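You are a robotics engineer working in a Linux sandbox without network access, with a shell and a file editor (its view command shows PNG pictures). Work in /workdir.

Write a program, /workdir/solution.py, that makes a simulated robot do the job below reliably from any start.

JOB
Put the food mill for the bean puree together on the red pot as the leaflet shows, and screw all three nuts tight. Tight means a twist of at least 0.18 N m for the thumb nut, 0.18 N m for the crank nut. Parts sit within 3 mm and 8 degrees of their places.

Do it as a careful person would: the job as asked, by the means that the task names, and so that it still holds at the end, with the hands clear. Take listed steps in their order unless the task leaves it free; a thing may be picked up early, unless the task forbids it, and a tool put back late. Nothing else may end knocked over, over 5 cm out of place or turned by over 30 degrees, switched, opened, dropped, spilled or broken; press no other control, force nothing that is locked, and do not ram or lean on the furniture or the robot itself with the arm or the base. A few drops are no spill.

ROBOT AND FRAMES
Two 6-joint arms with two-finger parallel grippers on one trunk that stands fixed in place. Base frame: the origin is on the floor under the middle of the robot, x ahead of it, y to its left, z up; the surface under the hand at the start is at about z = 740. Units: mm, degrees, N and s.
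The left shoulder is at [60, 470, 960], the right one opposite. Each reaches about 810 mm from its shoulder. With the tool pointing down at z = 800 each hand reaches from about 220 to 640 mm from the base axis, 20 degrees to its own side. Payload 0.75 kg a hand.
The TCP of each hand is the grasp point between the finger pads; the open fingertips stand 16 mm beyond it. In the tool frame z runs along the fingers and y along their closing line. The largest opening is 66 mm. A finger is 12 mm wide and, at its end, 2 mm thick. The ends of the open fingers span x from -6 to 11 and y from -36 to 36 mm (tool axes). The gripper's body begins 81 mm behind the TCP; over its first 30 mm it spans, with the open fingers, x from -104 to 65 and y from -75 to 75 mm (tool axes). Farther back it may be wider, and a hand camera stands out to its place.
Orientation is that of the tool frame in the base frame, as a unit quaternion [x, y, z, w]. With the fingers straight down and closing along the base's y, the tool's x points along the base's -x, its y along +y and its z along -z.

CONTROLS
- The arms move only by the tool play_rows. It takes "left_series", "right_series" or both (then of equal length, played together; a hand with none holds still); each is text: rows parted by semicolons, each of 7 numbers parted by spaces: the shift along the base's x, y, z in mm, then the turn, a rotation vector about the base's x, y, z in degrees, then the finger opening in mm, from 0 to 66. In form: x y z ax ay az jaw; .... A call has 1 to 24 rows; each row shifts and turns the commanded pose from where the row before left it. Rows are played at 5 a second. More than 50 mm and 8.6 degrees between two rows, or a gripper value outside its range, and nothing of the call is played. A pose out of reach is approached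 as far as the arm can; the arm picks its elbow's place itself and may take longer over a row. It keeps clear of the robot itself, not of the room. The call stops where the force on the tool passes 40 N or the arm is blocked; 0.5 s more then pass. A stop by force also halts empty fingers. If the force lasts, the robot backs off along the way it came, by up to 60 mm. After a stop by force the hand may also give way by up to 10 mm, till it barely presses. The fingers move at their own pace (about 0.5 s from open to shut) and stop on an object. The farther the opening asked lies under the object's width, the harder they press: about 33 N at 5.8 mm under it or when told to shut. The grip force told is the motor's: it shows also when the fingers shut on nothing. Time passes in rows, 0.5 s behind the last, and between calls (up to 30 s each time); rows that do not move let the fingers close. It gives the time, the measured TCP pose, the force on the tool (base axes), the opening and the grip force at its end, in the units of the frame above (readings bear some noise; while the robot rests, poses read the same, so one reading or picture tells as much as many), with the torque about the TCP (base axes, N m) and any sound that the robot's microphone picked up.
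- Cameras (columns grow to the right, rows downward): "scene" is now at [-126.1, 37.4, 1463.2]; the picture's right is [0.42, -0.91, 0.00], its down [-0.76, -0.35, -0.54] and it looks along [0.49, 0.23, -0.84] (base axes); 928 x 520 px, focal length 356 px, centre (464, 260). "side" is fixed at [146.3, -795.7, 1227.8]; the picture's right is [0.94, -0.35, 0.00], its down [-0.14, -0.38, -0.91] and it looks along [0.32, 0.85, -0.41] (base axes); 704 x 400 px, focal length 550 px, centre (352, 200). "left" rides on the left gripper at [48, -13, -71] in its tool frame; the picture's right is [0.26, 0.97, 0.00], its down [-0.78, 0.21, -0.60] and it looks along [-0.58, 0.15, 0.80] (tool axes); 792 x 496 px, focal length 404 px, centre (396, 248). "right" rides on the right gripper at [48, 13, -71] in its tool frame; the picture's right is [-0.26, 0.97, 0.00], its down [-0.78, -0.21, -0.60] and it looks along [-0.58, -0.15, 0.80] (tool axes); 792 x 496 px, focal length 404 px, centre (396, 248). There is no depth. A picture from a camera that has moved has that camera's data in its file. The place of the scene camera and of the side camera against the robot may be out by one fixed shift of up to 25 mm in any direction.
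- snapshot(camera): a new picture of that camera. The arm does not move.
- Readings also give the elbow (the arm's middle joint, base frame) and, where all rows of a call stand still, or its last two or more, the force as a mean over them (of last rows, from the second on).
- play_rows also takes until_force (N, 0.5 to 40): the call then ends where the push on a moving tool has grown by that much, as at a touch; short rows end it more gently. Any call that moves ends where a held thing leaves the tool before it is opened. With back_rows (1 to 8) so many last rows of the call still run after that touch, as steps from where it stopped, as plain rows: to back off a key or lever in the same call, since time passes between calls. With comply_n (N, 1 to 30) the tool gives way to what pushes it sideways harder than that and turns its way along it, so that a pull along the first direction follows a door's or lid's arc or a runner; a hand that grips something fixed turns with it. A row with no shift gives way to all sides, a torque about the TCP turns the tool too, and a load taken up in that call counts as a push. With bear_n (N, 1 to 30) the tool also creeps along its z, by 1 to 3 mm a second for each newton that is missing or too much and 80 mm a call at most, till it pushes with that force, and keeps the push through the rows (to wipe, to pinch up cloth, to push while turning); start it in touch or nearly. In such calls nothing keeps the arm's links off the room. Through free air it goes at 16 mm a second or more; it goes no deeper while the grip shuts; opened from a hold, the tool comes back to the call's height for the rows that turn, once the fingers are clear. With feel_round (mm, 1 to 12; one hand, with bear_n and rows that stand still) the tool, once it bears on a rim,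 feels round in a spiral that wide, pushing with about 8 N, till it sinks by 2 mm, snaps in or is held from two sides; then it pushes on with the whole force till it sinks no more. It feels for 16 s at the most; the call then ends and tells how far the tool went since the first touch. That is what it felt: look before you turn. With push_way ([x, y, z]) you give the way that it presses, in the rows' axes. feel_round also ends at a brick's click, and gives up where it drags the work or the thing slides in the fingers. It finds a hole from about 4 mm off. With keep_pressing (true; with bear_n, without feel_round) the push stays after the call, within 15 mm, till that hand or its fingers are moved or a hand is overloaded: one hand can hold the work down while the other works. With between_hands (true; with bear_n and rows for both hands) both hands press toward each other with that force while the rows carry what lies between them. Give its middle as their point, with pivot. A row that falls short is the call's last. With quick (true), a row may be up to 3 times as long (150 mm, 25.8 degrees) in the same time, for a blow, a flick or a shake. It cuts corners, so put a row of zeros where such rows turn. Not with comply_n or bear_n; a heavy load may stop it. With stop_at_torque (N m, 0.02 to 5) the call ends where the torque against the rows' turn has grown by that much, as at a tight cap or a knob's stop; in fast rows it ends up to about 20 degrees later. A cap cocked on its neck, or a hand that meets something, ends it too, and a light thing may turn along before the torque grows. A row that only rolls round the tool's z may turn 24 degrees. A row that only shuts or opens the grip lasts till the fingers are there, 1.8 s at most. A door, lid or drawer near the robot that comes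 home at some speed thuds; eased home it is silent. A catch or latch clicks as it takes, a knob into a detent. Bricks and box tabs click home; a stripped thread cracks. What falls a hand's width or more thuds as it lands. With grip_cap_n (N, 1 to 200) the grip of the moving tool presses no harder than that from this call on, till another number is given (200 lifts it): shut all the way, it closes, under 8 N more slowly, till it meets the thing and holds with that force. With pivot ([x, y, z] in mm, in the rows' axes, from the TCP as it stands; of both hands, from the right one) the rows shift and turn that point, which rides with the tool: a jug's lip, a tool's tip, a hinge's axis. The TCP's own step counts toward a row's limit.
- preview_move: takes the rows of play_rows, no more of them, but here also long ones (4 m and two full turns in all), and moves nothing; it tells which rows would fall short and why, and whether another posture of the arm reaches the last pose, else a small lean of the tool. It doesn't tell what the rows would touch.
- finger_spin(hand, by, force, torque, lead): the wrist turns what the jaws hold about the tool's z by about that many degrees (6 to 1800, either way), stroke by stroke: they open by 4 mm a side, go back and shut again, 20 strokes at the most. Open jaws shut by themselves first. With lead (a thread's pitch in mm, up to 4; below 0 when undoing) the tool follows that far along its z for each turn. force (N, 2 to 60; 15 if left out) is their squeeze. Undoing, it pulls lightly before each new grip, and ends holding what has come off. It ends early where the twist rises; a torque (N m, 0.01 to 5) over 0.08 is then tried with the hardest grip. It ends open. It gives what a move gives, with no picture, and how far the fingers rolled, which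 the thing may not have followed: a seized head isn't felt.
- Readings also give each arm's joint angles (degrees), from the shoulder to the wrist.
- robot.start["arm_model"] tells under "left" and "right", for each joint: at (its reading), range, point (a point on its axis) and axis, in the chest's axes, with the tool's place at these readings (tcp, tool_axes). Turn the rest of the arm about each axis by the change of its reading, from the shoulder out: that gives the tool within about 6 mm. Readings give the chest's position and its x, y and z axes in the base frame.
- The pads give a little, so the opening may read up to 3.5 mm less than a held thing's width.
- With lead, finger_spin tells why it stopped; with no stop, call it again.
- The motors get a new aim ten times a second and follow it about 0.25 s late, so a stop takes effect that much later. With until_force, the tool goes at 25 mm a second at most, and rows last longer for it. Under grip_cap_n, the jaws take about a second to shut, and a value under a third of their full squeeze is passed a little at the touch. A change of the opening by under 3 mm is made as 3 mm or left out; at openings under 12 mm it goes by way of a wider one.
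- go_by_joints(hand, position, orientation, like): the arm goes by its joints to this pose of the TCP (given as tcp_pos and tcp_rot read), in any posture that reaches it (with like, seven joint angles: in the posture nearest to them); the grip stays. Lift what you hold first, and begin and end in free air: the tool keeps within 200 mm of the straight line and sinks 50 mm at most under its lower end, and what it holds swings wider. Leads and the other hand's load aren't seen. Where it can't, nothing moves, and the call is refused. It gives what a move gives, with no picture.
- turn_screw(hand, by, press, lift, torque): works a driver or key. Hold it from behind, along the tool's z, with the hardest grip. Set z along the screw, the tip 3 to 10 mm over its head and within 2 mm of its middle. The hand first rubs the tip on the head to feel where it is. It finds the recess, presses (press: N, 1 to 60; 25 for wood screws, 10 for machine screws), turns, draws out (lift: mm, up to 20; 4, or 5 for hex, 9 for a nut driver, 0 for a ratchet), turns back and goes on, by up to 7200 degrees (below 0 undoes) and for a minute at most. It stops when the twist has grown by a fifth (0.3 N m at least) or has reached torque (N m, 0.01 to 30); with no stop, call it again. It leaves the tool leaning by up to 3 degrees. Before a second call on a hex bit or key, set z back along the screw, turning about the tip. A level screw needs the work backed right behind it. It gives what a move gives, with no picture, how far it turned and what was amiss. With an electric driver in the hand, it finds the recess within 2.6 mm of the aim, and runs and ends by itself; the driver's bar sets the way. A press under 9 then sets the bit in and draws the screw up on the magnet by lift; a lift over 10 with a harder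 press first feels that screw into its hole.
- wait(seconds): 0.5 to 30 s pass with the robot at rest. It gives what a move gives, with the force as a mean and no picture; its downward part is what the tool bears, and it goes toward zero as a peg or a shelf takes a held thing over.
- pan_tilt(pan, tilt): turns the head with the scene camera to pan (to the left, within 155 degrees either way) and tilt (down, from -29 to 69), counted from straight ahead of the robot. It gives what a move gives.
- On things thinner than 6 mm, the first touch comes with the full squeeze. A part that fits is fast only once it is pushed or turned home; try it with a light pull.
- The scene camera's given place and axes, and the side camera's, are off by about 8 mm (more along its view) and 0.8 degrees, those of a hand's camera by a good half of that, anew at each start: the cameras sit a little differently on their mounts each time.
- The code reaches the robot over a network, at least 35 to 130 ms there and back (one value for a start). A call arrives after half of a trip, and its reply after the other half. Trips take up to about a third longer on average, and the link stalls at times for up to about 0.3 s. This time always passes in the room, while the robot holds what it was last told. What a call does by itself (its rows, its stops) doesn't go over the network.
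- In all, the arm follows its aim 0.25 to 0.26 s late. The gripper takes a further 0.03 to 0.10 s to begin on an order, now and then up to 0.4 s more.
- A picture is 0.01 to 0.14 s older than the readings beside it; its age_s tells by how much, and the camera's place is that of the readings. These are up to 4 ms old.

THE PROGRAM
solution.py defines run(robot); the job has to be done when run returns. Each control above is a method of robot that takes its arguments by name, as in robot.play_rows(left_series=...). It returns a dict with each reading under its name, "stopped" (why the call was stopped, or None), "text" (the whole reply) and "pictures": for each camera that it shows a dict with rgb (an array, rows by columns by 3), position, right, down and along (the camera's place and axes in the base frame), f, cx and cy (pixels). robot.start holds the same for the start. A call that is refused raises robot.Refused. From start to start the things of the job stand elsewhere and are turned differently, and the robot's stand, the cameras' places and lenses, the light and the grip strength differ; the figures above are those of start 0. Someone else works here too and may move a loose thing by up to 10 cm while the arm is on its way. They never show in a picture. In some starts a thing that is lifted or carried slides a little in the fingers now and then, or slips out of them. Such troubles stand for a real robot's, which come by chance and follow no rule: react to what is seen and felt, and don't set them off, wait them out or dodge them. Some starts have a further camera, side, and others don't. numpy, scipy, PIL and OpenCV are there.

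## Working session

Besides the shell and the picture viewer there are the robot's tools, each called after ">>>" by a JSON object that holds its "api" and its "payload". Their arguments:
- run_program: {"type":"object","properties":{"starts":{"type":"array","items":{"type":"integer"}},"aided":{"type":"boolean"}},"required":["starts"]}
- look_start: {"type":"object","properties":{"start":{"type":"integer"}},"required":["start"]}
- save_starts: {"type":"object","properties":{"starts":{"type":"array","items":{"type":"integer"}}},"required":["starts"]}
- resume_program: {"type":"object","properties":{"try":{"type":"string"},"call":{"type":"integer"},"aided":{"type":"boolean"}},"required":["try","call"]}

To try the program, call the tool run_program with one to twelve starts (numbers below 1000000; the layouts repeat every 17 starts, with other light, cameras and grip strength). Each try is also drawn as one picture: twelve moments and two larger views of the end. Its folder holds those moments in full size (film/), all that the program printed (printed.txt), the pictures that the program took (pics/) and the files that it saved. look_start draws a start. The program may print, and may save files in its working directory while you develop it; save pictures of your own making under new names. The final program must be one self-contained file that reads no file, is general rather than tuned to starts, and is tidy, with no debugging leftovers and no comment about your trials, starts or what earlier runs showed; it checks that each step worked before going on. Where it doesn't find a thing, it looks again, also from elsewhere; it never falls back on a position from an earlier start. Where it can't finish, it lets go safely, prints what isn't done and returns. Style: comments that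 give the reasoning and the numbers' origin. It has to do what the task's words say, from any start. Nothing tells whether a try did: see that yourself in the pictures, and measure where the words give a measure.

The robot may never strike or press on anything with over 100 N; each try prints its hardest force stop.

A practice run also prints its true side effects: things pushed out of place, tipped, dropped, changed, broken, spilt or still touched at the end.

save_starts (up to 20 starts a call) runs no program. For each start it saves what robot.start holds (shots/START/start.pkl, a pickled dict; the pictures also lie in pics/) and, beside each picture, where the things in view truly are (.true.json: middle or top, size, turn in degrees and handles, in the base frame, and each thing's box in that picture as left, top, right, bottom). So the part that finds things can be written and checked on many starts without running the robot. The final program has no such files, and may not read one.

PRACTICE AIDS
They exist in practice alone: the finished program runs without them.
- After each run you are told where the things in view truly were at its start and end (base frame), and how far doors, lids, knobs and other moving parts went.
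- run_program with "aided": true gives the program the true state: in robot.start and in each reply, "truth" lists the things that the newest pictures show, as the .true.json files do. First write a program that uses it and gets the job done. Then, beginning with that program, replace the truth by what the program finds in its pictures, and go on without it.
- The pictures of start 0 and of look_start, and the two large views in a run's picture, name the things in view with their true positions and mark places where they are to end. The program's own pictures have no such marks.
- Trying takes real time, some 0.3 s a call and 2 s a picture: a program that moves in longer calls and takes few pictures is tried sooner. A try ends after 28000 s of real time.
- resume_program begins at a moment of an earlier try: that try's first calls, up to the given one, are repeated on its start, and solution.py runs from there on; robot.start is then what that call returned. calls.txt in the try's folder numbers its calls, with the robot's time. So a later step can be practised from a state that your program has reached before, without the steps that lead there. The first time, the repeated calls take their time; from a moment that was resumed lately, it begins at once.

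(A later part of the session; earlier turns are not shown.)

```bash
cd /workdir && cat src/k_fetch.py
```

```text
# ----------------------------------------------------------------------------------------
# Bringing each part into the left hand. Only that hand can stand upright over the mill, so
# what it can't take upright is first put down nearer to it, by either hand.
# ----------------------------------------------------------------------------------------

# From the left shoulder in plan view, how far away a part should stand at most to be taken in
# each way.
FARTHEST = {UPRIGHT: 565, TILTED: 680, RIGHT_HAND: np.inf}


class Fetching(Dragging):
    def spots(self, room, part, T, arm, way):
        """Free places on the table for this arm to put the part from T, each with a cost, best
        first. The left arm keeps off the strip that the right one needs for handing over."""
        places = grid(*WORK_AREA, 14.).reshape(-1, 3) + self.world.table * UP
        left, right, far = (np.hypot(*(places - point)[:, :2].T) for point in (
            self.left.chain.shoulder, self.right.chain.shoulder, T[:3, 3]))
        rings, radius = room.rings, 60 if part in (SIEVE, PADDLE) else 15
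        gap = (np.hypot(places[:, :1] - rings[:, 0], places[:, 1:2] - rings[:, 1])
               - rings[:, 3]).min(1) - radius
        cost = np.maximum(50 - gap, 0) / 2 + np.maximum(left - FARTHEST[way] + 40, 0) / 8
        if arm is self.right:
            own, cost = right, cost + np.maximum(right - 540, 0) / 12 + far / 300
        else:
            own, cost = left, cost + np.maximum(800 - right, 0) / 12 + far / 80
        cost += np.maximum(280 - own, 0) / 4
        free = (gap > 10) & (own > 200) & (own < 725)
        free &= left < FARTHEST[way] + 45 * (arm is self.left)
        return [(cost[i], places[i]) for i in np.argsort(cost)
                if free[i] and self.on_table([(*places[i, :2], 0, radius, 0)])]

    def plan_move(self, thing, options, without=(), reserved=(), seat=None):
        """The arm, the grasp and the new pose for putting the thing off the `reserved` rings.
        The first of the `options` that works is used: an arm, and how the thing is taken next."""
        room = self.room(thing, *without)
        later = self.room(thing, *without, reserved=reserved, spare=3.)
        for arm, way in options:
            def suits(there):
                return (self.on_table(bodies_at(thing.part, there))
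                        and later.gap_round(thing.part, there) > 10
                        and can_take(later, way, thing.part, there, seat))

            carry = plan_carry(room, arm.hand, thing.part, thing.T,
                               self.spots(later, thing.part, thing.T, arm, way), suits)
            if carry:
                return (arm, *carry)
        return None

    def plan(self, thing, seat, *without):
        """The same for a part that is due; the pose is None if it can go straight to its seat."""
        if thing.rise is None:                  # the hand goes where it went to lay it there
            without, seat = self.mill, None
        room = self.room(thing, *without)
        grasp = fitting_grasp(room, thing.part, thing.T, seat)
        if grasp:
            return self.left, grasp, None
        options = [(self.left, UPRIGHT), (self.right, UPRIGHT)]
        if not can_take(room, TILTED, thing.part, thing.T):
            options.append((self.right, TILTED))
        # Farther out still, the hand tilts so much that it can only bring the part a bit nearer.
        options += [(arm, way) for arm, way in ((self.left, TILTED), (self.right, RIGHT_HAND))
                    if norm((thing.place - arm.chain.shoulder)[:2]) > FARTHEST[TILTED]]
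        return self.plan_move(thing, options, without, seat=seat)

    def take(self, thing, planner, plan):
        """Have a close look at the thing and plan anew. Then take it, and put it down again if
        the plan says so."""
        arm, grasp, _ = plan
        # More tilt straightens the wrist; and seen aslant, a nut's forms are hard to tell apart.
        tilt = 0 if thing.part in FALLEN else min(grasp.tilt, 28)
        looking = Grasp(grasp.grip, grasp.yaw, tilt)
        thing = self.inspect(arm, thing, thing.T @ looking.G)
        plan = thing and planner(thing)
        note('plan', thing and thing.part.name, plan and (plan[0].hand, plan[1].yaw, plan[1].tilt, plan[1].lean, plan[2] is not None and plan[2][:2, 3].round()))
        if plan and plan[0] is arm and self.pick(arm, thing, plan[1]) and plan[2] is not None:
            self.set_down(arm, plan[2])

    def clear_away(self, thing, reserved):
        """Put the thing somewhere off the reserved rings. Tells False if there is no way."""
        def planner(thing):
            options = [(arm, way) for way in FARTHEST for arm in (self.left, self.right)]
            return self.plan_move(thing, options, reserved=reserved)

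        note('blocker', thing.part.name)
        plan = planner(thing)
        if plan:
            self.take(thing, planner, plan)
        return plan is not None

    def movable(self, without):
        """The other loose parts, the nearest first."""
        return sorted((thing for thing in self.standing if thing is not without
                       and thing.part.grips and thing not in self.mill),
                      key=lambda thing: norm(thing.place - without.place))

    def rake(self, bar):
        """Near the platform the hand has no room to straddle the bar. Reach behind it with both
        fingers, tilted away from the platform, and draw it out. Tells False if there is no way."""
        arm, side = self.left, np.sign(bar.T[0, 1])
        out = side * bar.T[:3, 1] * np.clip(PLATFORM[0] + 100 - bar.place[0], 25, 80)
        swept = np.vstack([bodies_at(BAR, shifted(bar.T, share * out)) for share in (.3, .7, 1)])
        for other in self.movable(bar):
            if gap_between(bodies_at(other.part, other.T), swept) < 10:
                return self.clear_away(other, swept + (0, 0, 0, 30, 0))
        behind, room = Grip((0, -side * 29, 3), Arm.OPEN, spare=0), self.room(bar)
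        costs = {grasp: grasp.cost + room.cost('left', bar.T @ grasp.G, Arm.OPEN) for grasp in (
            Grasp(behind, yaw + skew, tilt) for yaw in (90, 270) for skew in (0, 6, -6)
            for tilt in (15, 25, 35, -15, -25, -35))}
        grasp = min(costs, key=costs.get)
        note('plan', 'rake', out, grasp.yaw, grasp.tilt, costs[grasp])
        if costs[grasp] == np.inf or room.gap_round(BAR, shifted(bar.T, out)) < 5:
            return False
        if self.inspect(arm, bar, bar.T @ grasp.G) is bar and self.reach_round(arm, bar, grasp):
            start, gap = arm.tool, out / norm(out) * 8      # between the fingers and the bar
            arm.glide(shifted(start, out + gap), PAD, speed=4., touching=True)
            arm.glide(shifted(start, out + 3 * UP), PAD, touching=True)
            self.world.assume(bar, shifted(bar.T, out), NUDGED)
        self.withdraw(arm, Arm.OPEN)
        return True

    def draw_pot(self, pot, site):
        """Clear one thing away from the site or from the way there, or else draw the pot there.
        Tells True if there was nothing left to do."""
        reserved, costs = self.hindrances(pot, site)
        blockers = [thing for thing in costs if costs[thing] >= self.SHUT_IN]
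        note('site', 'pot at', pot.place[:2], yaw_of(pot.T), 'to', site[:2, 3], yaw_of(site), [b.part.name for b in blockers])
        if any(self.clear_away(thing, reserved + (0, 0, 0, 15, 0)) for thing in blockers):
            return False
        if site is pot.T:
            return True
        if self.IN_THE_WAY in costs.values():
            raise Trouble('the way of the pot can not be cleared')
        self.drag(*self.by_top(pot, site))
        return False

    def place_pot(self):
        """Have the pot stand where the mill can be built on it, with room round it."""
        arm = self.left
        for _ in range(16):
            if self.mill:
                self.view_mill()
                pot = self.mill[0]
            else:
                pot = self.require(POT)
                facing = upright((0, 0, 0), bearing(pot.place - arm.chain.shoulder)) @ DOWN
                pot = self.inspect(arm, pot, facing)
            if pot and self.draw_pot(pot, pot.T if work_cost(self.world, pot.T, 0) < np.inf
                                     else self.best_site(pot)):
                self.mill = self.mill or [pot]
                return
        raise Trouble('the pot could not be brought within reach')

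    def free_from_mill(self, thing):
        """Draw the mill away from a thing that stands too near to it. If it can't be worked on
        there, put the thing aside and bring the mill back."""
        pot = self.mill[0]
        home = mill_at(self.world, pot.T)
        self.draw_pot(pot, self.best_site(pot, thing))
        self.view_mill()
        if work_cost(self.world, pot.T, 0) == np.inf:
            self.clear_away(thing, home + (0, 0, 0, 40, 0))
            self.place_pot()

    def make_room(self, thing, seat):
        """Move what is in the way of taking the thing or of handing it over: the loose part or
        the mill that alone is to blame, or else the nearest."""
        others = self.movable(thing)
        for other in others:
            plan = self.plan(thing, seat, other)
            if plan:
                places = [thing.place] + ([] if plan[2] is None else [plan[2][:3, 3]])
                if self.clear_away(other, [(x, y, 0, 100, 0) for x, y, _ in places]):
                    return
        if thing.part is BAR and thing.place[0] < PLATFORM[0] + 90 and self.rake(thing):
            return
        by_mill = self.mill and thing.rise == 0 and gap_between(
            bodies_at(thing.part, thing.T), mill_at(self.world, self.mill[0].T)) < 90
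        if not (by_mill and self.plan(thing, seat, *self.mill)):
            for other in others:
                if (norm(other.place - thing.place) < 160
                        and self.clear_away(other, [(*thing.place[:2], 0, 160, 0)])):
                    return
        if not by_mill:
            raise Trouble('no way is found to take up the %s' % thing.part.name)
        self.free_from_mill(thing)

    def turn_up(self):
        """The left hand holds a fallen part aslant. Slant it the other way, and set the part down
        on its edge in an open place. The next close look tells how it has come to lie."""
        arm, held, room = self.left, self.held['left'], self.room(spare=3.)
        part = held.part.righted
        T = held.T @ upright((0, 0, 0), bearing(-held.T[2])) @ held.part.on_edge
        for _, spot in self.spots(room, part, self.taken_from, arm, UPRIGHT):
            cost, there = min(((room.cost('left', there @ inv(T), arm.width + 18), there)
                               for there in (upright(spot, yaw) for yaw in range(0, 360, 30))),
                              key=lambda choice: choice[0])
            if cost < 20 and can_take(room, UPRIGHT, part, there):
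                note('turn up', held.part.name, held.part.period, spot, yaw_of(there), cost)
                self.held['left'] = self.world.assume(Thing(part, 'left'), T, JUST_GRIPPED)
                self.taken_from = there
                return self.set_down(arm, there, by_sight=False)
        raise Trouble('no room is found to turn up the %s' % held.part.name)

    def fetch(self, part, seat):
        """Get the part into the left hand, upright and turned so that it can go on the seat."""
        for _ in range(10):
            thing = self.require(part)
            plan = self.plan(thing, seat)
            if plan:
                self.take(thing, lambda thing: self.plan(thing, seat), plan)
            elif thing.inspected or thing.rise is None:
                self.make_room(thing, seat)
            else:                               # move nothing on the head camera's word alone
                self.look_closer(thing)
            if self.held['left'] and self.held['left'].part is part:
                return
            if self.held['left']:
                self.turn_up()
        raise Trouble('the %s could not be taken up' % part.name)
```

```bash
cd /workdir && cat src/j_drag.py; ls src; grep -n "def square_bowl" src/*
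```

```text
# ----------------------------------------------------------------------------------------
# Drawing the pot to where the hands can work on it. It is too heavy to lift, so it slides.
# ----------------------------------------------------------------------------------------

def work_cost(world, T, spare):
    """How awkward a mill at T is to work on. The left hand must stand upright over both studs,
    and the right one must reach the knob from the crank's side. `spare` mm are left in hand."""
    left, right = (world.chains[hand].shoulder for hand in ('left', 'right'))
    along = crank_side(world, T)
    stud = max(norm((T[:3, 3] + side * STUD * heading(along) - left)[:2]) for side in (1, -1))
    to_right = right - T[:3, 3] - KNOB * heading(along)
    knob, aside = norm(to_right[:2]), abs(wrap(bearing(to_right) - along))
    if stud > 562 - spare or knob > 748 - spare or aside > 55 - spare / 2:
        return np.inf
    return max(stud - 530, 0) / 6 + max(knob - 710, 0) / 8


def slide(A, B, count):
    """Poses on the way from A to B: the middle goes straight while the yaw turns evenly."""
    return [upright(A[:3, 3] + share * (B - A)[:3, 3],
                    yaw_of(A) + share * wrap(yaw_of(B) - yaw_of(A)))
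            for share in np.linspace(0, 1, count + 1)[1:]]


class Dragging(Workbench):
    IN_THE_WAY, SHUT_IN = 7., 6.                # costs, in which 30 mm of sliding count 1

    def hindrances(self, pot, site):
        """The rings that the pot sweeps on its way to the site and that the mill takes there,
        and what each other thing costs. It is in the way if the pot would meet it, and shut in
        if no hand could lift it from beside the mill."""
        def outline(T, other):                  # the bowl's handles pass over all but the tall
            tall = other.height > BOWL_SEAT + 55 and len(self.mill) > 1
            return mill_at(self.world, T) if tall else bodies_at(POT, T)

        way, mill, costs = slide(pot.T, site, 4), mill_at(self.world, site), {}
        for thing in self.standing:
            part, rings = thing.part, bodies_at(thing.part, thing.T)
            if thing is pot or thing in self.mill:
                continue
            now, *later = (gap_between(rings, outline(T, part)) for T in (pot.T, *way))
            met = min(later) < min(now - .1, 14)
            if part is LEAFLET:
                met |= site is not pot.T and gap_between(rings, mill) < 14
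                costs[thing] = np.inf if met else 0.
                continue
            beside = bodies_at(POT, site) if part is BOWL else mill         # the bowl goes first
            room = Room(self.world, self.loose(LEAFLET), [beside], spare=2.)
            gap = gap_between(rings, beside)
            costs[thing] = np.clip(40 - gap, 0, 45) / 15
            if met:
                costs[thing] = self.IN_THE_WAY
            elif gap < 8 or gap < 90 and not any(can_take(room, way, part, thing.T)
                                                 for way in (TILTED, RIGHT_HAND)):
                costs[thing] = self.SHUT_IN
        return np.vstack([mill] + [bodies_at(POT, T) for T in way]), costs

    def best_site(self, pot, freeing=None):
        """Where the pot had best stand: near, little turned, and with little to clear away. For
        `freeing` a thing that the mill shuts in, it need not be a place to work at."""
        sites, bare = [], Room(self.world, self.loose(LEAFLET))
        for place in grid((280, -60), (680, 460), 12.).reshape(-1, 3) + self.world.table * UP:
            far = norm(place - pot.place)
            for turn in range(-75, 76, 15) if len(self.mill) < 2 else (0,):
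                T = upright(place, yaw_of(pot.T) + turn)
                cost = work_cost(self.world, T, 12)
                if freeing:
                    gap = gap_between(bodies_at(freeing.part, freeing.T), mill_at(self.world, T))
                    cost = min(cost, 8) if gap > 20 and 20 < far < 130 else np.inf
                if cost < np.inf and self.on_table([(*place[:2], 0, 84, 0)]):
                    sites.append((cost + far / 30 + abs(turn) / 5, T))
        best, least = None, np.inf
        for cost, T in sorted(sites, key=lambda site: site[0]):
            if cost < least:
                costs = self.hindrances(pot, T)[1]
                cost += sum(costs.values()) if costs.get(freeing, 0) < self.SHUT_IN else np.inf
            if cost < least and self.drawing_grasp(*self.by_top(pot, T), bare):
                best, least = T, cost
        if best is None:
            raise Trouble('no better place is found for the pot')
        return best

    def by_top(self, pot, site):
        """What to take hold of in order to draw the pot to the site, and where that goes."""
        top = self.mill[1] if len(self.mill) > 1 else pot
        return top, site @ inv(pot.T) @ top.T

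    def drawing_grasp(self, thing, site, room, hold=None):
        """The pot or bowl trails the fingers, so they take its rim on the side that leads."""
        (grip, angles), shift = hold or HOLDS[thing.part], (site - thing.T)[:3, 3]
        best, least = None, np.inf
        for around in angles:
            for yaw in grip.yaws:
                grasp = Grasp(grip, yaw)
                grasp.G = upright((0, 0, 0), around) @ grasp.G
                astray = wrap(bearing(shift) - yaw_of(thing.T) - around - 90)
                cost = abs(astray) / 3 * ramp(norm(shift), 0, 10) + sum(
                    room.cost('left', T @ grasp.G, grip.opening)
                    for T in (thing.T, *slide(thing.T, site, 2)))
                rolls = [self.left.chain.joints(T @ grasp.G)[5] for T in (thing.T, site)]
                if cost < least and abs(rolls[1] - rolls[0]) < 150:
                    best, least = grasp, cost
        return best

    def drag(self, thing, site, hold=None):
        """Take hold of the pot, the bowl or the crank, and slide that to the site."""
        below = [other for other in self.mill if SEAT.get(other.part, 0) <= SEAT[BAR]]
        arm, move = self.left, inv(thing.T) @ site
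        grasp = self.drawing_grasp(thing, site, self.room(thing, *below), hold)
        if grasp is None:
            raise Trouble('no way is found to take hold of the %s' % thing.part.name)
        self.park(self.right)
        offset = self.close_in(arm, thing, grasp)
        if offset is None:
            return
        start, site, G = thing.T, thing.T @ move, grasp.G @ pose(offset)
        count = int(max(norm((site - start)[:3, 3]) / 5, abs(yaw_of(inv(start) @ site)))) + 1
        arm.follow([self.world.joints_for('left', T @ G) for T in slide(start, site, count)], 2,
                   touching=True)
        arm.haul(site @ G, within=.6)
        note('dragged', arm.error(site @ G))
        moved = righted(arm.tool @ inv(G)) @ inv(start)
        for rider in self.mill if thing.part is BOWL else [thing]:
            T = moved @ rider.T
            if rider.part is POT and rider is not thing:        # the bowl turns freely in it
                T = upright(T[:3, 3], yaw_of(rider.T))
            self.world.assume(rider, T, (8, 8, .2, .1, .1, 8))
        self.withdraw(arm, grasp.grip.opening + 6)

    def square_bowl(self, within):
        """Screwing may drag the bowl round on the pot: turn it back."""
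        pot, bowl = self.mill[:2]
        for _ in range(4):
            self.view_mill()
            askew = wrap(yaw_of(bowl.T) - yaw_of(pot.T), 180)
            note('bowl askew', askew)
            if abs(askew) < within:
                return
            self.drag(bowl, bowl.T @ upright((0, 0, 0), -askew))
        raise Trouble('the bowl stays askew on the pot')

    def centre_bowl(self, within):
        """The bowl has 2.7 mm of play in the pot, and the shaft nearly as much in the bowl. Keep
        these from adding up: bring the point between bowl and shaft on to the pot's axis."""
        pot, bowl, nut = self.mill[0], self.mill[1], self.mill[-1]
        for _ in range(3):
            off = ((bowl.place + nut.place) / 2 - pot.place) * (1, 1, 0)
            note('off centre', off, bowl.place - pot.place, nut.place - pot.place)
            if norm(off) < within:
                return
            self.drag(bowl, shifted(bowl.T, -off), BY_THE_BAR)
            self.view_mill()

    def square_crank(self, ahead, within):
        """Turn the crank till it is so many degrees ahead of the bar, and of the pot's handles'
        cross line. It turns freely with the paddle, so it is looked for all round."""
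        (paddle,), (crank,), (pot, bowl) = self.in_mill(PADDLE), self.in_mill(CRANK), self.mill[:2]
        for _ in range(6):
            view = self.view_mill()
            seen, others = self.world.seen_from(view, crank), self.covering(view, crank)
            T = crank.T @ inv(seen) @ best_yaw(view, CRANK.shape, seen, others, 180)
            self.world.assume(paddle, upright(paddle.place, yaw_of(T)), SEATED)
            if not self.measure(view, self.world.assume(crank, righted(T), SEATED)):
                raise Trouble('the crank is not seen on the shaft')
            askew = np.mean([wrap(yaw_of(crank.T) - crank_side(self.world, base.T) - ahead)
                             for base in (pot, bowl)])
            note('crank askew', askew)
            if abs(askew) < within:
                return
            self.drag(crank, crank.T @ upright((0, 0, 0), -np.clip(askew, -60, 60)))
        raise Trouble('the crank does not come to lie along the bar')
0_header.py
a_geometry.py
b_shapes.py
c_parts.py
d_vision.py
e_world.py
f_arm.py
g_find.py
h_plan.py
i_hands.py
j_drag.py
k_fetch.py
l_mill.py
m_nuts.py
n_job.py
src/j_drag.py:132:    def square_bowl(self, within):
```

```bash
cd /workdir && cat src/i_hands.py
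```

```text
# ----------------------------------------------------------------------------------------
# Keeping track of the things with the cameras.
# ----------------------------------------------------------------------------------------

# How well a pose is known before a picture is taken: mm along x, y, z, then degrees.
JUST_FOUND = (30, 30, .2, .1, .1, 7)
JUST_SET_DOWN = (2.5, 2.5, .2, .1, .1, 4)
NUDGED = (9, 9, 2, .5, .5, 8)
SEATED = (1.5, 1.5, .4, .5, .5, 2)              # the mill's parts have 1 to 3 mm of play
ASKEW = (4, 4, 5, 5, 5, 8)
PUSHED = (3, 3, .3, .5, .5, 4)
SHOVED = (18, 18, .3, .5, .5, 10)
JUST_GRIPPED = (1.2, .3, .8, .7, 2, 1)
SLID_IN_GRIP = (5, 1, 5, 4, 9, 5)
NEAR_FIT = np.diag([1, 1, 1, .1, .1, 2.])       # the covariance for fitting once more

GOOD_FIT = 0.42         # share of an outline on edges: 0.5 to 0.9 if true, 0.2 by chance
SURE_FIT = 0.75         # an outline that is two pixels off stays under this
GOOD_FIND = 0.12        # that share times the Finder's score, which is 0.3 or more if true
EXPECTED = 0.35         # stands in for the Finder's score where a thing is thought to be

COVERS = {PADDLE: SIEVE, BAR: BUSH}             # in the mill, the first hides the second

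# Convex hulls round a finger, its root and its slide, in the tool's frame with y from the pad.
FINGER_HULLS = (
    [(7.8, 0, 16.2), (-1.8, 0, 16.2), (7.8, 2.5, 16.2), (-24, 6, -45), (-24, 29, -45),
     (20.5, 29, -45), (20.5, 4, -45)],
    [(18, 3, -28), (18, 24, -26), (31, 4, -46), (31, 32, -46), (-24, 6, -45), (-24, 32, -45)],
    [(x, y, z) for x, z in ((-24, -46), (15, -52), (15, -62)) for y in (0, 38)])


class Watch:
    def __init__(self, robot):
        self.robot, self.world = robot, World(robot.start)
        self.left, self.right = (Arm(robot, self.world, hand) for hand in ('left', 'right'))
        self.left.other, self.right.other = self.right, self.left
        self.standing = []                      # the Things on the table and in the mill
        self.mill = []                          # of these, the pot and what is seated on it
        self.held = {'left': None, 'right': None}
        self.fingers = {hand: self.world.assume(Thing(None, hand), np.eye(4), [.1] * 6)
                        for hand in self.held}
        self.refuted = []                       # where a close look didn't bear out a find
        self.suspects = set()                   # the parts that a mishap may have tipped over
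        self.head_view = self.table_top = None

    def room(self, *without, reserved=(), spare=0.):
        things = [thing for thing in self.standing if thing not in without]
        return Room(self.world, things, reserved, spare)

    def loose(self, part):
        return [thing for thing in self.standing
                if thing.part.proper is part and thing not in self.mill]

    def in_mill(self, part):
        return [thing for thing in self.mill if thing.part is part]

    def forms(self, part):
        """The ways in which the part may be lying."""
        return [part.proper] + [form for form in FALLEN
                                if form.proper is part.proper and form.proper in self.suspects]

    def missing(self):
        known = [thing.part.proper for thing in [*self.standing, *self.held.values()] if thing]
        return [part for part in MARKS
                for _ in range((2 if part is THUMB_NUT else 1) - known.count(part))]

    def on_table(self, rings):
        """Whether they stand on it, with 15 mm to spare for what the head camera may be out."""
        return all(cv2.pointPolygonTest(self.table_top, (x, y), True) > min(radius, 70) + 15
                   for x, y, _, radius, _ in rings)

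    def stand(self, part, T, sigma, rise=0.):
        self.standing.append(self.world.assume(Thing(part, rise=rise), righted(T), sigma))
        return self.standing[-1]

    def look(self, arm):
        """A hand camera's picture, with the fingers marked as covering it."""
        view, fingers = arm.look(), self.fingers[arm.hand]
        for thing in list(self.world.things):
            if thing not in (*self.standing, *self.held.values(), *self.fingers.values()):
                self.world.forget(thing)
        if arm.width > 60 and len(fingers.fits) < 6:            # they tell where the camera sits
            fit = fit_twice(view, finger_shape(arm.width), *self.world.expect(view, fingers))
            if fit.support > GOOD_FIT:
                self.world.learn(fingers, fit)
        for hull in FINGER_HULLS:
            for side in (1, -1):
                points = (np.array(hull) + (0, arm.width / 2, 0)) * (1, side, 1)
                view.block(carried(inv(self.world.mount(arm.hand)), points), 3)
        return view

    def covering(self, view, thing):
        """The other things that may hide some of this one, as the camera sees them."""
        if thing.hand:
            return []
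        others = [other for other in self.standing
                  if other.part is not thing.part and norm(other.place - thing.place) < 300]
        others += [self.held[view.camera]] if self.held.get(view.camera) else []
        return [(other.shape, self.world.seen_from(view, other)) for other in others]

    def fit(self, view, thing):
        return Fit(view, thing.shape, *self.world.expect(view, thing), self.covering(view, thing))

    def measure(self, view, thing, least_shown=0.12, fit=None):
        """Learn from the picture and tell True if it shows the thing about where it is thought
        to be. Tell False if it shows that the thing isn't there, None if it leaves that open."""
        fit = fit or self.fit(view, thing)
        trace(self, view, thing, fit, fit.support > GOOD_FIT and fit.shown > least_shown)
        if fit.support > GOOD_FIT and fit.shown > least_shown:
            self.world.learn(thing, fit)
            return True
        return False if fit.support < .28 and fit.shown > .3 else None

    def confirm(self, view, thing, sigma):
        """Measure the thing, and allow that it has moved by `sigma` if that fits clearly better."""
        fit = self.fit(view, thing)
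        if fit.support < SURE_FIT:
            moved = self.world.suppose(Thing(thing.part, thing.hand, thing.rise), thing.T, sigma)
            other = fit_twice(view, thing.shape, *self.world.expect(view, moved),
                              self.covering(view, thing))
            if other.support > max(fit.support, GOOD_FIT) + .06 and other.shown > .7 * fit.shown:
                note('  moved', thing.part.name, fit.support, other.support, change_between(fit.T, other.T))
                self.world.assume(thing, thing.T, sigma)
                fit = other
        return self.measure(view, thing, fit=fit)

    def measure_others(self, view, without):
        """Whatever else is in plain view helps to calibrate the arm."""
        for thing in self.standing:
            T = self.world.seen_from(view, thing)
            if (thing is not without and thing not in self.mill[2:] and thing.part is not LEAFLET
                    and 80 < T[2, 3] and norm(T[:3, 3]) < 420
                    and view.is_open(view.project(T[:3, 3]))):
                self.measure(view, thing, least_shown=0.6)

    def find_again(self, view, thing, sigma):
        """Measure the pot or the bowl after a touch. Only their handles tell the yaw, and a fit
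        to all edges at once may miss these. A held part's edges could be taken for them."""
        answer = self.confirm(view, self.world.assume(thing, righted(thing.T), sigma), SHOVED)
        if not answer or self.held['left']:
            return answer
        seen = self.world.seen_from(view, thing)
        turn = inv(seen) @ best_yaw(view, thing.shape, seen, self.covering(view, thing), 18)
        if abs(yaw_of(turn)) > 2.5:
            note('  yaw was missed by', yaw_of(turn))
            return self.measure(view, self.world.assume(thing, righted(thing.T @ turn), SEATED))
        return True

    def measure_mill(self, view, sigma=None):
        """Measure the mill's parts. After a touch, `sigma` says how far the bowl may have gone.
        The rest rides on it, and the pot keeps to its middle."""
        base, covered = self.mill[:2][-1], [COVERS.get(thing.part) for thing in self.mill]
        before = base.T
        answers = [self.find_again(view, base, sigma) if sigma else self.measure(view, base)]
        moved = base.T @ inv(before)
        for thing in self.mill:
            if thing is base:
                continue
            if sigma and thing.part is POT:
                T = upright(base.place, yaw_of(thing.T))
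                self.world.assume(thing, T, SEATED[:5] + sigma[5:])
            elif sigma:
                self.world.assume(thing, righted(moved @ thing.T), SEATED)
            if thing.part not in covered:       # of the pot, little but its handles may show
                answers.append(self.measure(view, thing, 0.08 if thing.part is POT else 0.12))
        note('seen', answers)
        if answers[0] is False and True not in answers:
            raise Trouble('the %s is not where it was' % base.part.name)

    def finder(self, view, without=None):
        finder = Finder(self.world, view)
        for thing in self.standing + (self.refuted if view is self.head_view else []):
            if thing is not without:
                finder.explain(thing.part, thing.T)
        return finder

    def fit_anew(self, view, part, T):
        """Fit the part to the picture near T, wherever the robot's calibration would put it."""
        guess = self.world.suppose(Thing(part, rise=0.), righted(T), JUST_FOUND)
        (seen, covariance), others = self.world.expect(view, guess), self.covering(view, guess)
        covariance[:2] = covariance[:, :2] = 0
        covariance[[0, 1], [0, 1]] = 5. ** 2    # the step of the Finder's grid
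        fit = fit_twice(view, part.shape, seen, covariance, others)
        if part in (POT, PADDLE) and fit.support > GOOD_FIT - .1:
            T = best_yaw(view, part.shape, fit.T, others, part.period / 2)
            fit = Fit(view, part.shape, T, NEAR_FIT, others)
        return fit

    def which_way_up(self, view, part, fit):
        """A nut's outline is much the same however it lies. Tell the form that has the most points
        on edges beyond what a poor fit would have, and its fit."""
        place = (self.world.eye(view) @ fit.T)[:3, 3]
        fits = [(part, fit)] + [(form, self.fit_anew(view, form, upright(place, yaw)))
                                for form in self.forms(part)
                                for yaw in range(0, form.period or 1, 20)]
        return max(fits, key=lambda entry: entry[1].count * (entry[1].support - GOOD_FIT))

    def locate(self, view, finder, part, area, former=None):
        """Search the area for the part and tell its Thing, or None. That is the `former` one
        if it hasn't moved; otherwise the former is struck off."""
        self.standing = [thing for thing in self.standing if thing is not former]
        candidates = [(form, *found) for form in self.forms(part) for found in finder.search(
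            form, area, None if part is LEAFLET else self.table_top)]
        if former:
            candidates.insert(0, (part, EXPECTED, self.world.eye(view) @ self.fit(view, former).T))
        fit, most = None, GOOD_FIND
        for form, score, T in candidates:
            if score > most:
                other = self.fit_anew(view, form, T)
                worth = score * other.support * min(1.5 * other.shown, 1)
                if other.support > GOOD_FIT + .06 and worth > most:
                    part, fit, most = form, other, worth
        if fit is None:
            return None
        if view.joints is not None and len(self.forms(part)) > 1:      # the head is too far away
            part, fit = self.which_way_up(view, part, fit)
        thing = None
        if former and former.part is part:
            seen, covariance = self.world.expect(view, former)
            off = yaw_of(inv(seen) @ fit.T)
            same = fit.T @ upright((0, 0, 0), wrap(off, part.period or 1e-3) - off)
            change = change_between(seen, same)
            if change @ np.linalg.solve(covariance + np.eye(6), change) < 30:
                thing = former
                fit = Fit(view, part.shape, same, NEAR_FIT, self.covering(view, former))
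                self.standing.append(former)
        thing = thing or self.stand(part, self.world.eye(view) @ fit.T, JUST_FOUND)
        trace(self, view, thing, fit, True)
        self.world.learn(thing, fit)
        if thing is not former: note('found', part.name, part.period, 'worth', most, thing.place, yaw_of(thing.T), former and former.place)
        return thing

    def find_missing(self, view):
        if not self.missing():
            return
        finder = self.finder(view)
        for part in self.missing():
            thing = self.locate(view, finder, part, LEAFLET_AREA if part is LEAFLET else WORK_AREA)
            if thing:
                finder.explain(thing.part, thing.T)

    def watch_table(self):
        """Check with the head camera that the loose things are still where they were, and search
        for those that aren't. What isn't found elsewhere is left for a close look to settle."""
        view = View('scene', self.robot.snapshot(camera='scene')['pictures']['scene'])
        self.head_view, self.table_top = view, Finder(self.world, view).table_top()
        for thing in list(self.standing):
            if thing.rise == 0 and thing not in self.mill and thing.part is not LEAFLET:
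                fit = self.fit(view, thing)
                if fit.shown > .6 and fit.support < GOOD_FIT:
                    note('doubt', thing.part.name, fit.support, thing.place)
                    finder = self.finder(view, thing)
                    if not self.locate(view, finder, thing.part, WORK_AREA, thing):
                        self.standing.append(thing)
                elif fit.support > GOOD_FIT and not thing.fits:
                    self.world.learn(thing, fit)
        self.find_missing(view)


# ----------------------------------------------------------------------------------------
# Going about the table, picking things up and setting them down.
# ----------------------------------------------------------------------------------------

class Workbench(Watch):
    def __init__(self, robot):
        super().__init__(robot)
        self.taken_from = None                  # the pose that the held part had
        self.unfound = []                       # the parts that the last sweep missed

    def lowest(self, arm, T):
        """Height of the lowest point of the hand and of what it holds, with the tool at T."""
        points, held = hand_points(round(arm.jaw)), self.held[arm.hand]
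        if held:
            rings = held.part.bodies
            points = np.vstack([points] + [carried(held.T, rings[:, :3] * (1, 1, 0) + np.outer(
                rings[:, 3], heading(a))) for a in range(0, 360, 90)])
        return carried(T, points)[:, 2].min()

    def overhead(self, arm, T):
        """T, raised till hand and load pass over every part; the paddle is the tallest."""
        top = max([self.world.table + PADDLE.height] + [
            thing.place[2] + thing.part.height for thing in self.standing if thing.rise != 0])
        return within_reach(arm.chain, shifted(T, UP * max(top + 22 - self.lowest(arm, T), 0)))

    def rise(self, arm, rest=0):
        """Straight up, out of whatever stands round the hand."""
        start, end = arm.tool, self.overhead(arm, arm.tool)
        height = end[2, 3] - start[2, 3]
        if height > 8:
            steps = np.unique(np.minimum(np.cumsum([3, 7, 14] + [24] * 12), height))
            arm.follow([self.world.joints_for(arm.hand, within_reach(
                arm.chain, shifted(start, UP * step))) for step in steps], rest)

    def travel(self, arm, T, speed=40.):
        """Up, over and down to T."""
        if norm((T - arm.tool)[:2, 3]) > 25 or norm(change_between(arm.tool, T)[3:]) > 20:
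            self.rise(arm)
            over = self.overhead(arm, T)
            if over[2, 3] < T[2, 3] + 5:
                return arm.swing(T, speed)
            arm.swing(over, speed, rest=1)
        arm.glide(T, speed=20.)

    def park(self, arm):
        """Out of the other arm's way and out of the head camera's view of the table."""
        angle = 35 if arm is self.left else -10                # the table ends farther to the left
        place = arm.chain.shoulder + 250 * heading(angle) + 30 * UP
        if norm(arm.tool[:3, 3] - place) > 30:
            self.travel(arm, upright(place, angle) @ DOWN)

    def viewpoint(self, arm, tool, place, distance):
        """The tool, turned as in `tool`, where its camera sees `place` clear of the fingers."""
        slant = np.interp(distance, (240, 330), (25, 32)) * RAD    # large things need the middle
        direction = np.array([-np.sin(slant), 0, np.cos(slant)])
        spot = self.world.mount(arm.hand)[:3, 3] * (1, 0, 1) + distance * direction
        return self.overhead(arm, shifted(tool, place - carried(tool, spot)))

    def view_mill(self):
        """Measure the mill after a touch, and tell the picture. The camera looks along the bar:
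        across it, the open fingers would hide the bowl's handles."""
        arm, base = self.left, self.mill[:2][-1]
        outward = bearing(base.place - arm.chain.shoulder)
        tool = upright((0, 0, 0), outward + wrap(yaw_of(base.T) - outward, 180)) @ DOWN
        middle = self.mill[0].place + UP * max(SEAT.get(self.mill[-1].part, 0), 60)
        self.travel(arm, self.viewpoint(arm, tool, middle, 260))
        view = self.look(arm)
        self.measure_mill(view, PUSHED)
        return view

    def survey(self):
        """With both arms out of the way, the head camera sees the whole table."""
        self.park(self.left)
        self.park(self.right)
        if self.head_view is None:
            self.robot.pan_tilt(pan=14, tilt=52)                # at the middle of the work area
        self.watch_table()

    def sweep(self):
        """Search with the hands' cameras, which see what is hidden from the head."""
        for arm in (self.left, self.right):
            inward = -np.sign(arm.chain.shoulder[1])
            for radius, angle in ((230, 55), (230, 25), (230, -5), (400, 0), (400, 28), (400, 55)):
                if self.missing():
                    place = arm.chain.shoulder + radius * heading(inward * angle) + 80 * UP
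                    self.travel(arm, upright(place, inward * angle) @ pose(turn=(0, 15, 0)) @ DOWN)
                    self.find_missing(self.look(arm))
            self.park(arm)
        self.unfound = self.missing()

    def require(self, part):
        """Look over the table, and tell the loose Thing of this kind that is handiest. The other
        parts have to be found too, lest something is put down on one of them."""
        self.survey()
        if not self.loose(part) or self.missing() != self.unfound:
            self.sweep()
        if not self.loose(part):
            raise Trouble('the %s is not found standing on the table' % part.name)
        return min(self.loose(part), key=lambda thing: (
            thing.rise == 0, norm(thing.place - self.left.chain.shoulder)))

    def inspect(self, arm, thing, tool):
        """Look at the thing from above with the tool turned as in `tool`. Tell its Thing, which
        is a new one if it has been moved, or None if it isn't near."""
        part = thing.part
        middle = carried(thing.T, np.r_[part.bodies[:, :2].mean(0), part.height / 2])
        self.park(self.right if arm is self.left else self.left)
        distance = 330 if part in (POT, BOWL, BAR) else 240
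        self.travel(arm, self.viewpoint(arm, tool, middle, distance))
        view = self.look(arm)
        if thing.rise is None:                  # it lies in the mill, but not as it should
            if self.confirm(view, thing, ASKEW):
                return thing
            return self.standing.remove(thing)
        # Someone may have moved it by up to 100 mm.
        area = thing.place[:2] + np.array([[-125], [125]])
        found = self.locate(view, self.finder(view, thing), part, area, thing)
        if found is None:
            note('refuted', part.name, thing.place)
            return self.refuted.append(thing)
        found.inspected = True
        self.measure_others(view, found)
        self.table_top = Finder(self.world, self.head_view).table_top()    # better calibrated now
        return found

    def look_closer(self, thing):
        """Inspect the thing with the nearer hand, from the side if it is near that arm's stand."""
        arm = min(self.left, self.right, key=lambda arm: norm(thing.place - arm.chain.shoulder))
        away = (thing.place - arm.chain.shoulder)[:2]
        yaw = bearing(away) + (np.copysign(90, away[1]) if norm(away) < 400 else 0)
        self.inspect(arm, thing, upright((0, 0, 0), yaw) @ DOWN)

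    def reach_round(self, arm, thing, grasp):
        """Bring the open fingers down to the grasp, looking twice on the way. Tells whether the
        thing is there."""
        def above(height):
            return within_reach(arm.chain, shifted(thing.T @ grasp.G, UP * height))

        self.travel(arm, above(45))
        if not self.confirm(self.look(arm), thing, NUDGED):
            return False
        arm.jaw = grasp.grip.opening
        arm.glide(above(18), PAD, speed=10.)
        arm.settle(above(18), PAD, within=1.6, tries=3)
        arm.glide(above(5), PAD)
        if self.measure(self.look(arm), thing) is False:
            return False
        arm.glide(above(0), PAD, speed=2.5, touching=True)
        # If the hand stays high, it may be touching the table: then don't press on.
        arm.settle(above(max(arm.error(above(0), PAD)[2], 0)), PAD, within=1.2, tries=2)
        return True

    def close_in(self, arm, thing, grasp):
        """Shut the fingers on the thing. Tells the tool's offset from the grasp, or None, with
        the hand open and raised, if the thing isn't there."""
        if self.reach_round(arm, thing, grasp):
            offset = change_between(thing.T @ grasp.G, arm.tool)[:3] * (1, 0, 1)
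            arm.grip(0)
            note('gripped', thing.part.name, arm.width, offset)
            if grasp.grip.agrees(arm.width):
                return offset
        self.withdraw(arm, grasp.grip.opening)
        self.world.assume(thing, thing.T, NUDGED)
        return None

    def withdraw(self, arm, opening):
        """Open no wider than there is room for, and go up."""
        arm.grip(opening)
        self.rise(arm)
        arm.jaw = arm.OPEN

    def pick(self, arm, thing, grasp):
        """Take the thing up. Tells False, with the hand empty, if it isn't where it was."""
        offset = self.close_in(arm, thing, grasp)
        if offset is None:
            return False
        if thing.rise == 0:
            self.taken_from = thing.T
        self.standing.remove(thing)
        self.held[arm.hand] = self.world.assume(Thing(thing.part, arm.hand),
                                                shifted(grasp.held, -offset), JUST_GRIPPED)
        self.rise(arm, rest=2)
        self.check_grip(arm, self.look(arm))
        return True

    def holds(self, arm):
        held = self.held[arm.hand]
        return held is not None and any(grip.agrees(arm.width) for grip in held.part.grips)

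    def check_grip(self, arm, view):
        """Measure how the part lies in the fingers now."""
        held = self.held[arm.hand]
        note('  in hand was', inv(held.T)[:3, 3], rotvec(inv(held.T @ DOWN)[:3, :3]))
        self.world.assume(held, held.T, JUST_GRIPPED)
        if not (self.holds(arm) and self.confirm(view, held, SLID_IN_GRIP)):
            raise Trouble('the %s is not seen in the fingers' % held.part.name)
        return held

    def let_go(self, arm, sigma, rise=0.):
        held, self.held[arm.hand] = self.held[arm.hand], None
        thing = self.stand(held.part, arm.tool @ held.T, sigma, rise)
        self.withdraw(arm, arm.width + 18)
        return thing

    def set_down(self, arm, there, by_sight=True):
        """Put the held part on the table, pressing a little so that it surely stands."""
        held = self.held[arm.hand]
        self.travel(arm, shifted(there, UP * 20) @ inv(held.T), speed=30.)
        if by_sight:
            self.check_grip(arm, self.look(arm))
        arm.glide(shifted(there, UP * 6) @ inv(held.T), held.place)
        arm.glide(shifted(there, UP * -3.5) @ inv(held.T), held.place, speed=2., touching=True)
        note('set down', (arm.tool @ held.T - there)[2, 3])
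        self.let_go(arm, JUST_SET_DOWN if by_sight else NUDGED)
```

```bash
cd /workdir && cat src/g_find.py
```

```text
# ----------------------------------------------------------------------------------------
# Finding parts whose place isn't known: by their edges and colours, and by the calm round them.
# ----------------------------------------------------------------------------------------

PLATFORM = (186., 836.)                         # front edge and top of the plate under the arms
WORK_AREA = np.array([(170., -620.), (760., 820.)])            # x and y of all that arms reach
LEAFLET_AREA = WORK_AREA + [(400, 0), (200, 0)]                # it stands behind the parts

# Points on each part's surface, by their colour. The parts are looked for in this order.
MARKS = {
    POT: {'red': circle(95.5, 50, 16), 'pale': np.r_[circle(45, 6), circle(88, 60)]},
    LEAFLET: {'pale': [(x, .61 * z - 93, z) for x in (-190, -60, 60, 190) for z in (15, 120, 240)]},
    BOWL: {'dark': [(x, y, 77) for x in (-138, -115, 115, 138) for y in (-7, 7)]},
    PADDLE: {'pale': circle(40, 14, 12), 'dark': circle(10.5, 29.5)},
    SIEVE: {'pale': np.r_[circle(48, 3.5), circle(28, 3.5), circle(11, 3.5)]},
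    BAR: {'pale': [(x, 0, 10.2) for x in (-95, -70, -45, -20, 20, 45, 70, 95)]},
    CRANK: {'pale': [(x, y, 9) for x in (14, 28, 42) for y in (-5, 5)],
            'warm': [(KNOB, 0, 46.5)]},
    BUSH: {'pale': np.r_[circle(12.3, 24), circle(9.5, 41.2)]},
    CRANK_NUT: {'red': circle(6, 22.2, 4)},
    THUMB_NUT: {'dark': circle(6, 19, 4)},      # last, since any dark hole looks much like one
}
MARKS_OF_FALLEN = {form: {colour: circle(7, form.height + 1.5, 4) for colour in MARKS[form.proper]}
                   for form in FALLEN}


@functools.lru_cache(maxsize=None)
def surroundings(part):
    """Points on the table, about 13 mm outside the part."""
    if part is LEAFLET:
        return np.array([(x, -106, 0) for x in np.linspace(-200, 200, 7)]
                        + [(x, .61 * z - 92, z) for x in (-228, 228) for z in range(0, 150, 25)])
    rings = part.bodies
    points = np.vstack([circle(r + 13, 0, 12) + (x, y, 0) for x, y, _, r, _ in rings])
    apart = np.hypot(points[:, :1] - rings[:, 0], points[:, 1:2] - rings[:, 1]) - rings[:, 3]
    points = points[apart.min(1) > 11]
    return points[::len(points) // 16 + 1]


def grid(low, high, step):
    """Points of the plane z = 0, as an array of rows by columns by 3."""
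    x, y = (np.arange(low[i], high[i] + step / 4, step) for i in (0, 1))
    return np.stack(np.meshgrid(x, y, [0.], indexing='ij'), -1)[:, :, 0]


class Finder:
    """Maps of one picture, at about 2.5 mm a pixel, in which many poses are scored at once."""

    DIRECTIONS = 8

    def __init__(self, world, view):
        self.world, self.table, self.eye = world, world.table, world.eye(view)
        self.view = view.reduced(min(1., (self.eye[2, 3] - self.table) / view.f / 2))
        dx, dy = self.view.slopes
        edges = []
        for normal in circle(1, 0, 2 * self.DIRECTIONS)[:self.DIRECTIONS]:
            across = ((dx * normal[0] + dy * normal[1]) ** 2).sum(2)
            along = ((dy * normal[0] - dx * normal[1]) ** 2).sum(2)
            square = across * (across / (across + along + 1e-9)) ** 6
            edges.append(cv2.GaussianBlur(square / (square + (1.5 * FAINT_EDGE) ** 2), (0, 0), 0.7))
        # Steel and plastic are neutral and wood is warm, though hardly so in the window's glare.
        # That glare also greys black parts, so dark means darker than what is round it.
        r, g, b = cv2.GaussianBlur(self.view.rgb.astype(np.float32), (0, 0), 0.6).transpose(2, 0, 1)
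        self.warmth, self.rosiness = (r - b) / (r + b + 20), (r - g) / (r + g + 20)
        red, warm = ramp(self.rosiness - .45 * self.warmth, .06, .14), ramp(self.warmth, .07, .19)
        backdrop = cv2.morphologyEx(np.ascontiguousarray(r), cv2.MORPH_CLOSE, np.ones((25, 25)))
        dark, plain = ramp(r / (backdrop + 1), .8, .55), (1 - red) * (1 - warm)
        colours = {'red': red, 'warm': warm * (1 - red), 'dark': plain * dark,
                   'pale': plain * ramp(r / np.median(r), .35, .6) * (1 - .6 * dark),
                   'calm': 1 - np.max(edges, axis=0)}
        self.layer = {name: self.DIRECTIONS + i for i, name in enumerate(colours)}
        self.maps = np.array(edges + list(colours.values()), np.float32)
        self.cover([(x, y, PLATFORM[1]) for x in (60, PLATFORM[0]) for y in (-560, 560)])

    def cover(self, points):
        """Nothing is to be found within the convex hull of these points."""
        points = carried(inv(self.eye), points)
        if points[:, 2].min() > 20:
            self.view.block(points, 0)
        blocked = self.view.blocked > 0
        blocked[[0, -1]] = blocked[:, [0, -1]] = True
        self.maps[:, blocked] = -1

    def explain(self, part, T):
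        """The part is known to be at T: no other can be found in its pixels. Measuring it has
        also told more about the camera."""
        self.table, self.eye = self.world.table, self.world.eye(self.view)
        if part is LEAFLET:
            return self.cover(carried(T, part.shape.points))
        for x, y, _, radius, top in part.bodies:
            self.cover(carried(T, np.r_[circle(.9 * radius, 0, 12), circle(radius, top, 12)]
                               + (x, y, 0)))

    def pixels(self, points, shifts):
        """Row and column of each point after each shift."""
        back = inv(self.eye)
        seen = (carried(back, points).T[:, None].astype(np.float32)
                + (back[:3, :3] @ shifts.T)[..., None].astype(np.float32))
        zoom = self.view.f / np.maximum(seen[2], 1)
        return tuple(np.clip(seen[i] * zoom + np.float32(self.view.centre[i] + .5), 0,
                             self.maps.shape[2 - i] - 1).astype(np.int32) for i in (1, 0))

    def mean(self, layers, points, shifts):
        """The maps' mean at the points, for each shift. Covered points weigh a third."""
        values = self.maps[(layers, *self.pixels(points, shifts))]
        covered = (values < 0).sum(1)
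        return (values.sum(1) + covered) / (len(points) - covered * 2 / 3 + 1e-3)

    def table_top(self):
        """The outline of the wooden table within the work area."""
        places = grid(*WORK_AREA, 4.)
        where = self.pixels([self.table * UP], places.reshape(-1, 3))
        warmth, rosiness = self.warmth[where], self.rosiness[where]
        warmth *= rosiness > np.maximum(.35 * warmth, .03)      # wood has 0.5 of it, yellow 0.2
        wood = (warmth > .6 * np.percentile(warmth, 80)).reshape(places.shape[:2]).astype(np.uint8)
        wood = cv2.morphologyEx(wood, cv2.MORPH_OPEN, np.ones((13, 13)))       # drops its legs
        return cv2.convexHull(places[wood > 0][:, :2].astype(np.float32))

    def likeness(self, part, T, shifts, colours):
        """How well the colours at these points of the part agree, after each shift."""
        eye, score = (inv(T) @ self.eye)[:3, 3], 1.
        for colour, points in colours.items():
            points = np.array(points, float)
            points = carried(T, points[~part.shape.hides(points, eye)])
            score = score * (.2 + .8 * self.mean(self.layer[colour], points, shifts))
        return score

    def scores(self, part, T, shifts, most_points):
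        """How well the part's edges and colours agree at T, moved by each of the shifts."""
        eye, seen = (inv(T) @ self.eye)[:3, 3], inv(self.eye) @ T
        points, tangents = part.shape.edges(eye)
        keep = np.flatnonzero(~part.shape.hides(points, eye))
        keep = keep[::len(keep) // most_points + 1]
        run = (self.view.project(carried(seen, points[keep] + tangents[keep]))
               - self.view.project(carried(seen, points[keep])))
        layers = np.rint(np.arctan2(-run[:, 0], run[:, 1]) / np.pi * self.DIRECTIONS).astype(int)
        return (self.mean(layers % self.DIRECTIONS, carried(T, points[keep]), shifts)
                * self.likeness(part, T, shifts, MARKS.get(part) or MARKS_OF_FALLEN[part]))

    def search(self, part, area, allowed=None):
        """A few likely (score, pose) pairs for the part on the table, with its x and y within
        the area and near the `allowed` outline."""
        def best_of(place, step, shifts, roughly):
            yaws = np.arange(0, part.period or 1, step)
            if part is LEAFLET:                 # it faces the robot
                yaws = np.arange(-120, -60, 3)
            poses = [upright(place, yaw) for yaw in yaws]
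            scores = np.array([self.scores(part, T, shifts, 40 if roughly else 400) for T in poses])
            turn, around = scores.argmax(0), {'calm': surroundings(part)}
            scores = scores.max(0)
            for k in np.unique(turn):
                scores[turn == k] *= self.likeness(part, poses[k], shifts[turn == k], around)
            i = np.argmax(scores)
            return float(scores[i]), shifted(poses[turn[i]], shifts[i])

        step, found = 5 if part is BAR else 12, []
        tile = grid((-80, -80), (75, 75), 5.).reshape(-1, 3)
        for place in grid(area[0] + 80, area[1] + 79, 160.).reshape(-1, 3) + self.table * UP:
            shifts = tile[[np.all(p < area[1]) and (
                allowed is None or cv2.pointPolygonTest(allowed, tuple(p), True) > -25)
                for p in (place + tile)[:, :2]]]
            if len(shifts):
                found.append(best_of(place, step, shifts, True))
        near = grid((-4.5, -4.5), (4.5, 4.5), 1.5).reshape(-1, 3)
        return [best_of(T[:3, 3], step / 2, near, False)
                for _, T in sorted(found, key=lambda entry: -entry[0])[:3]]
```

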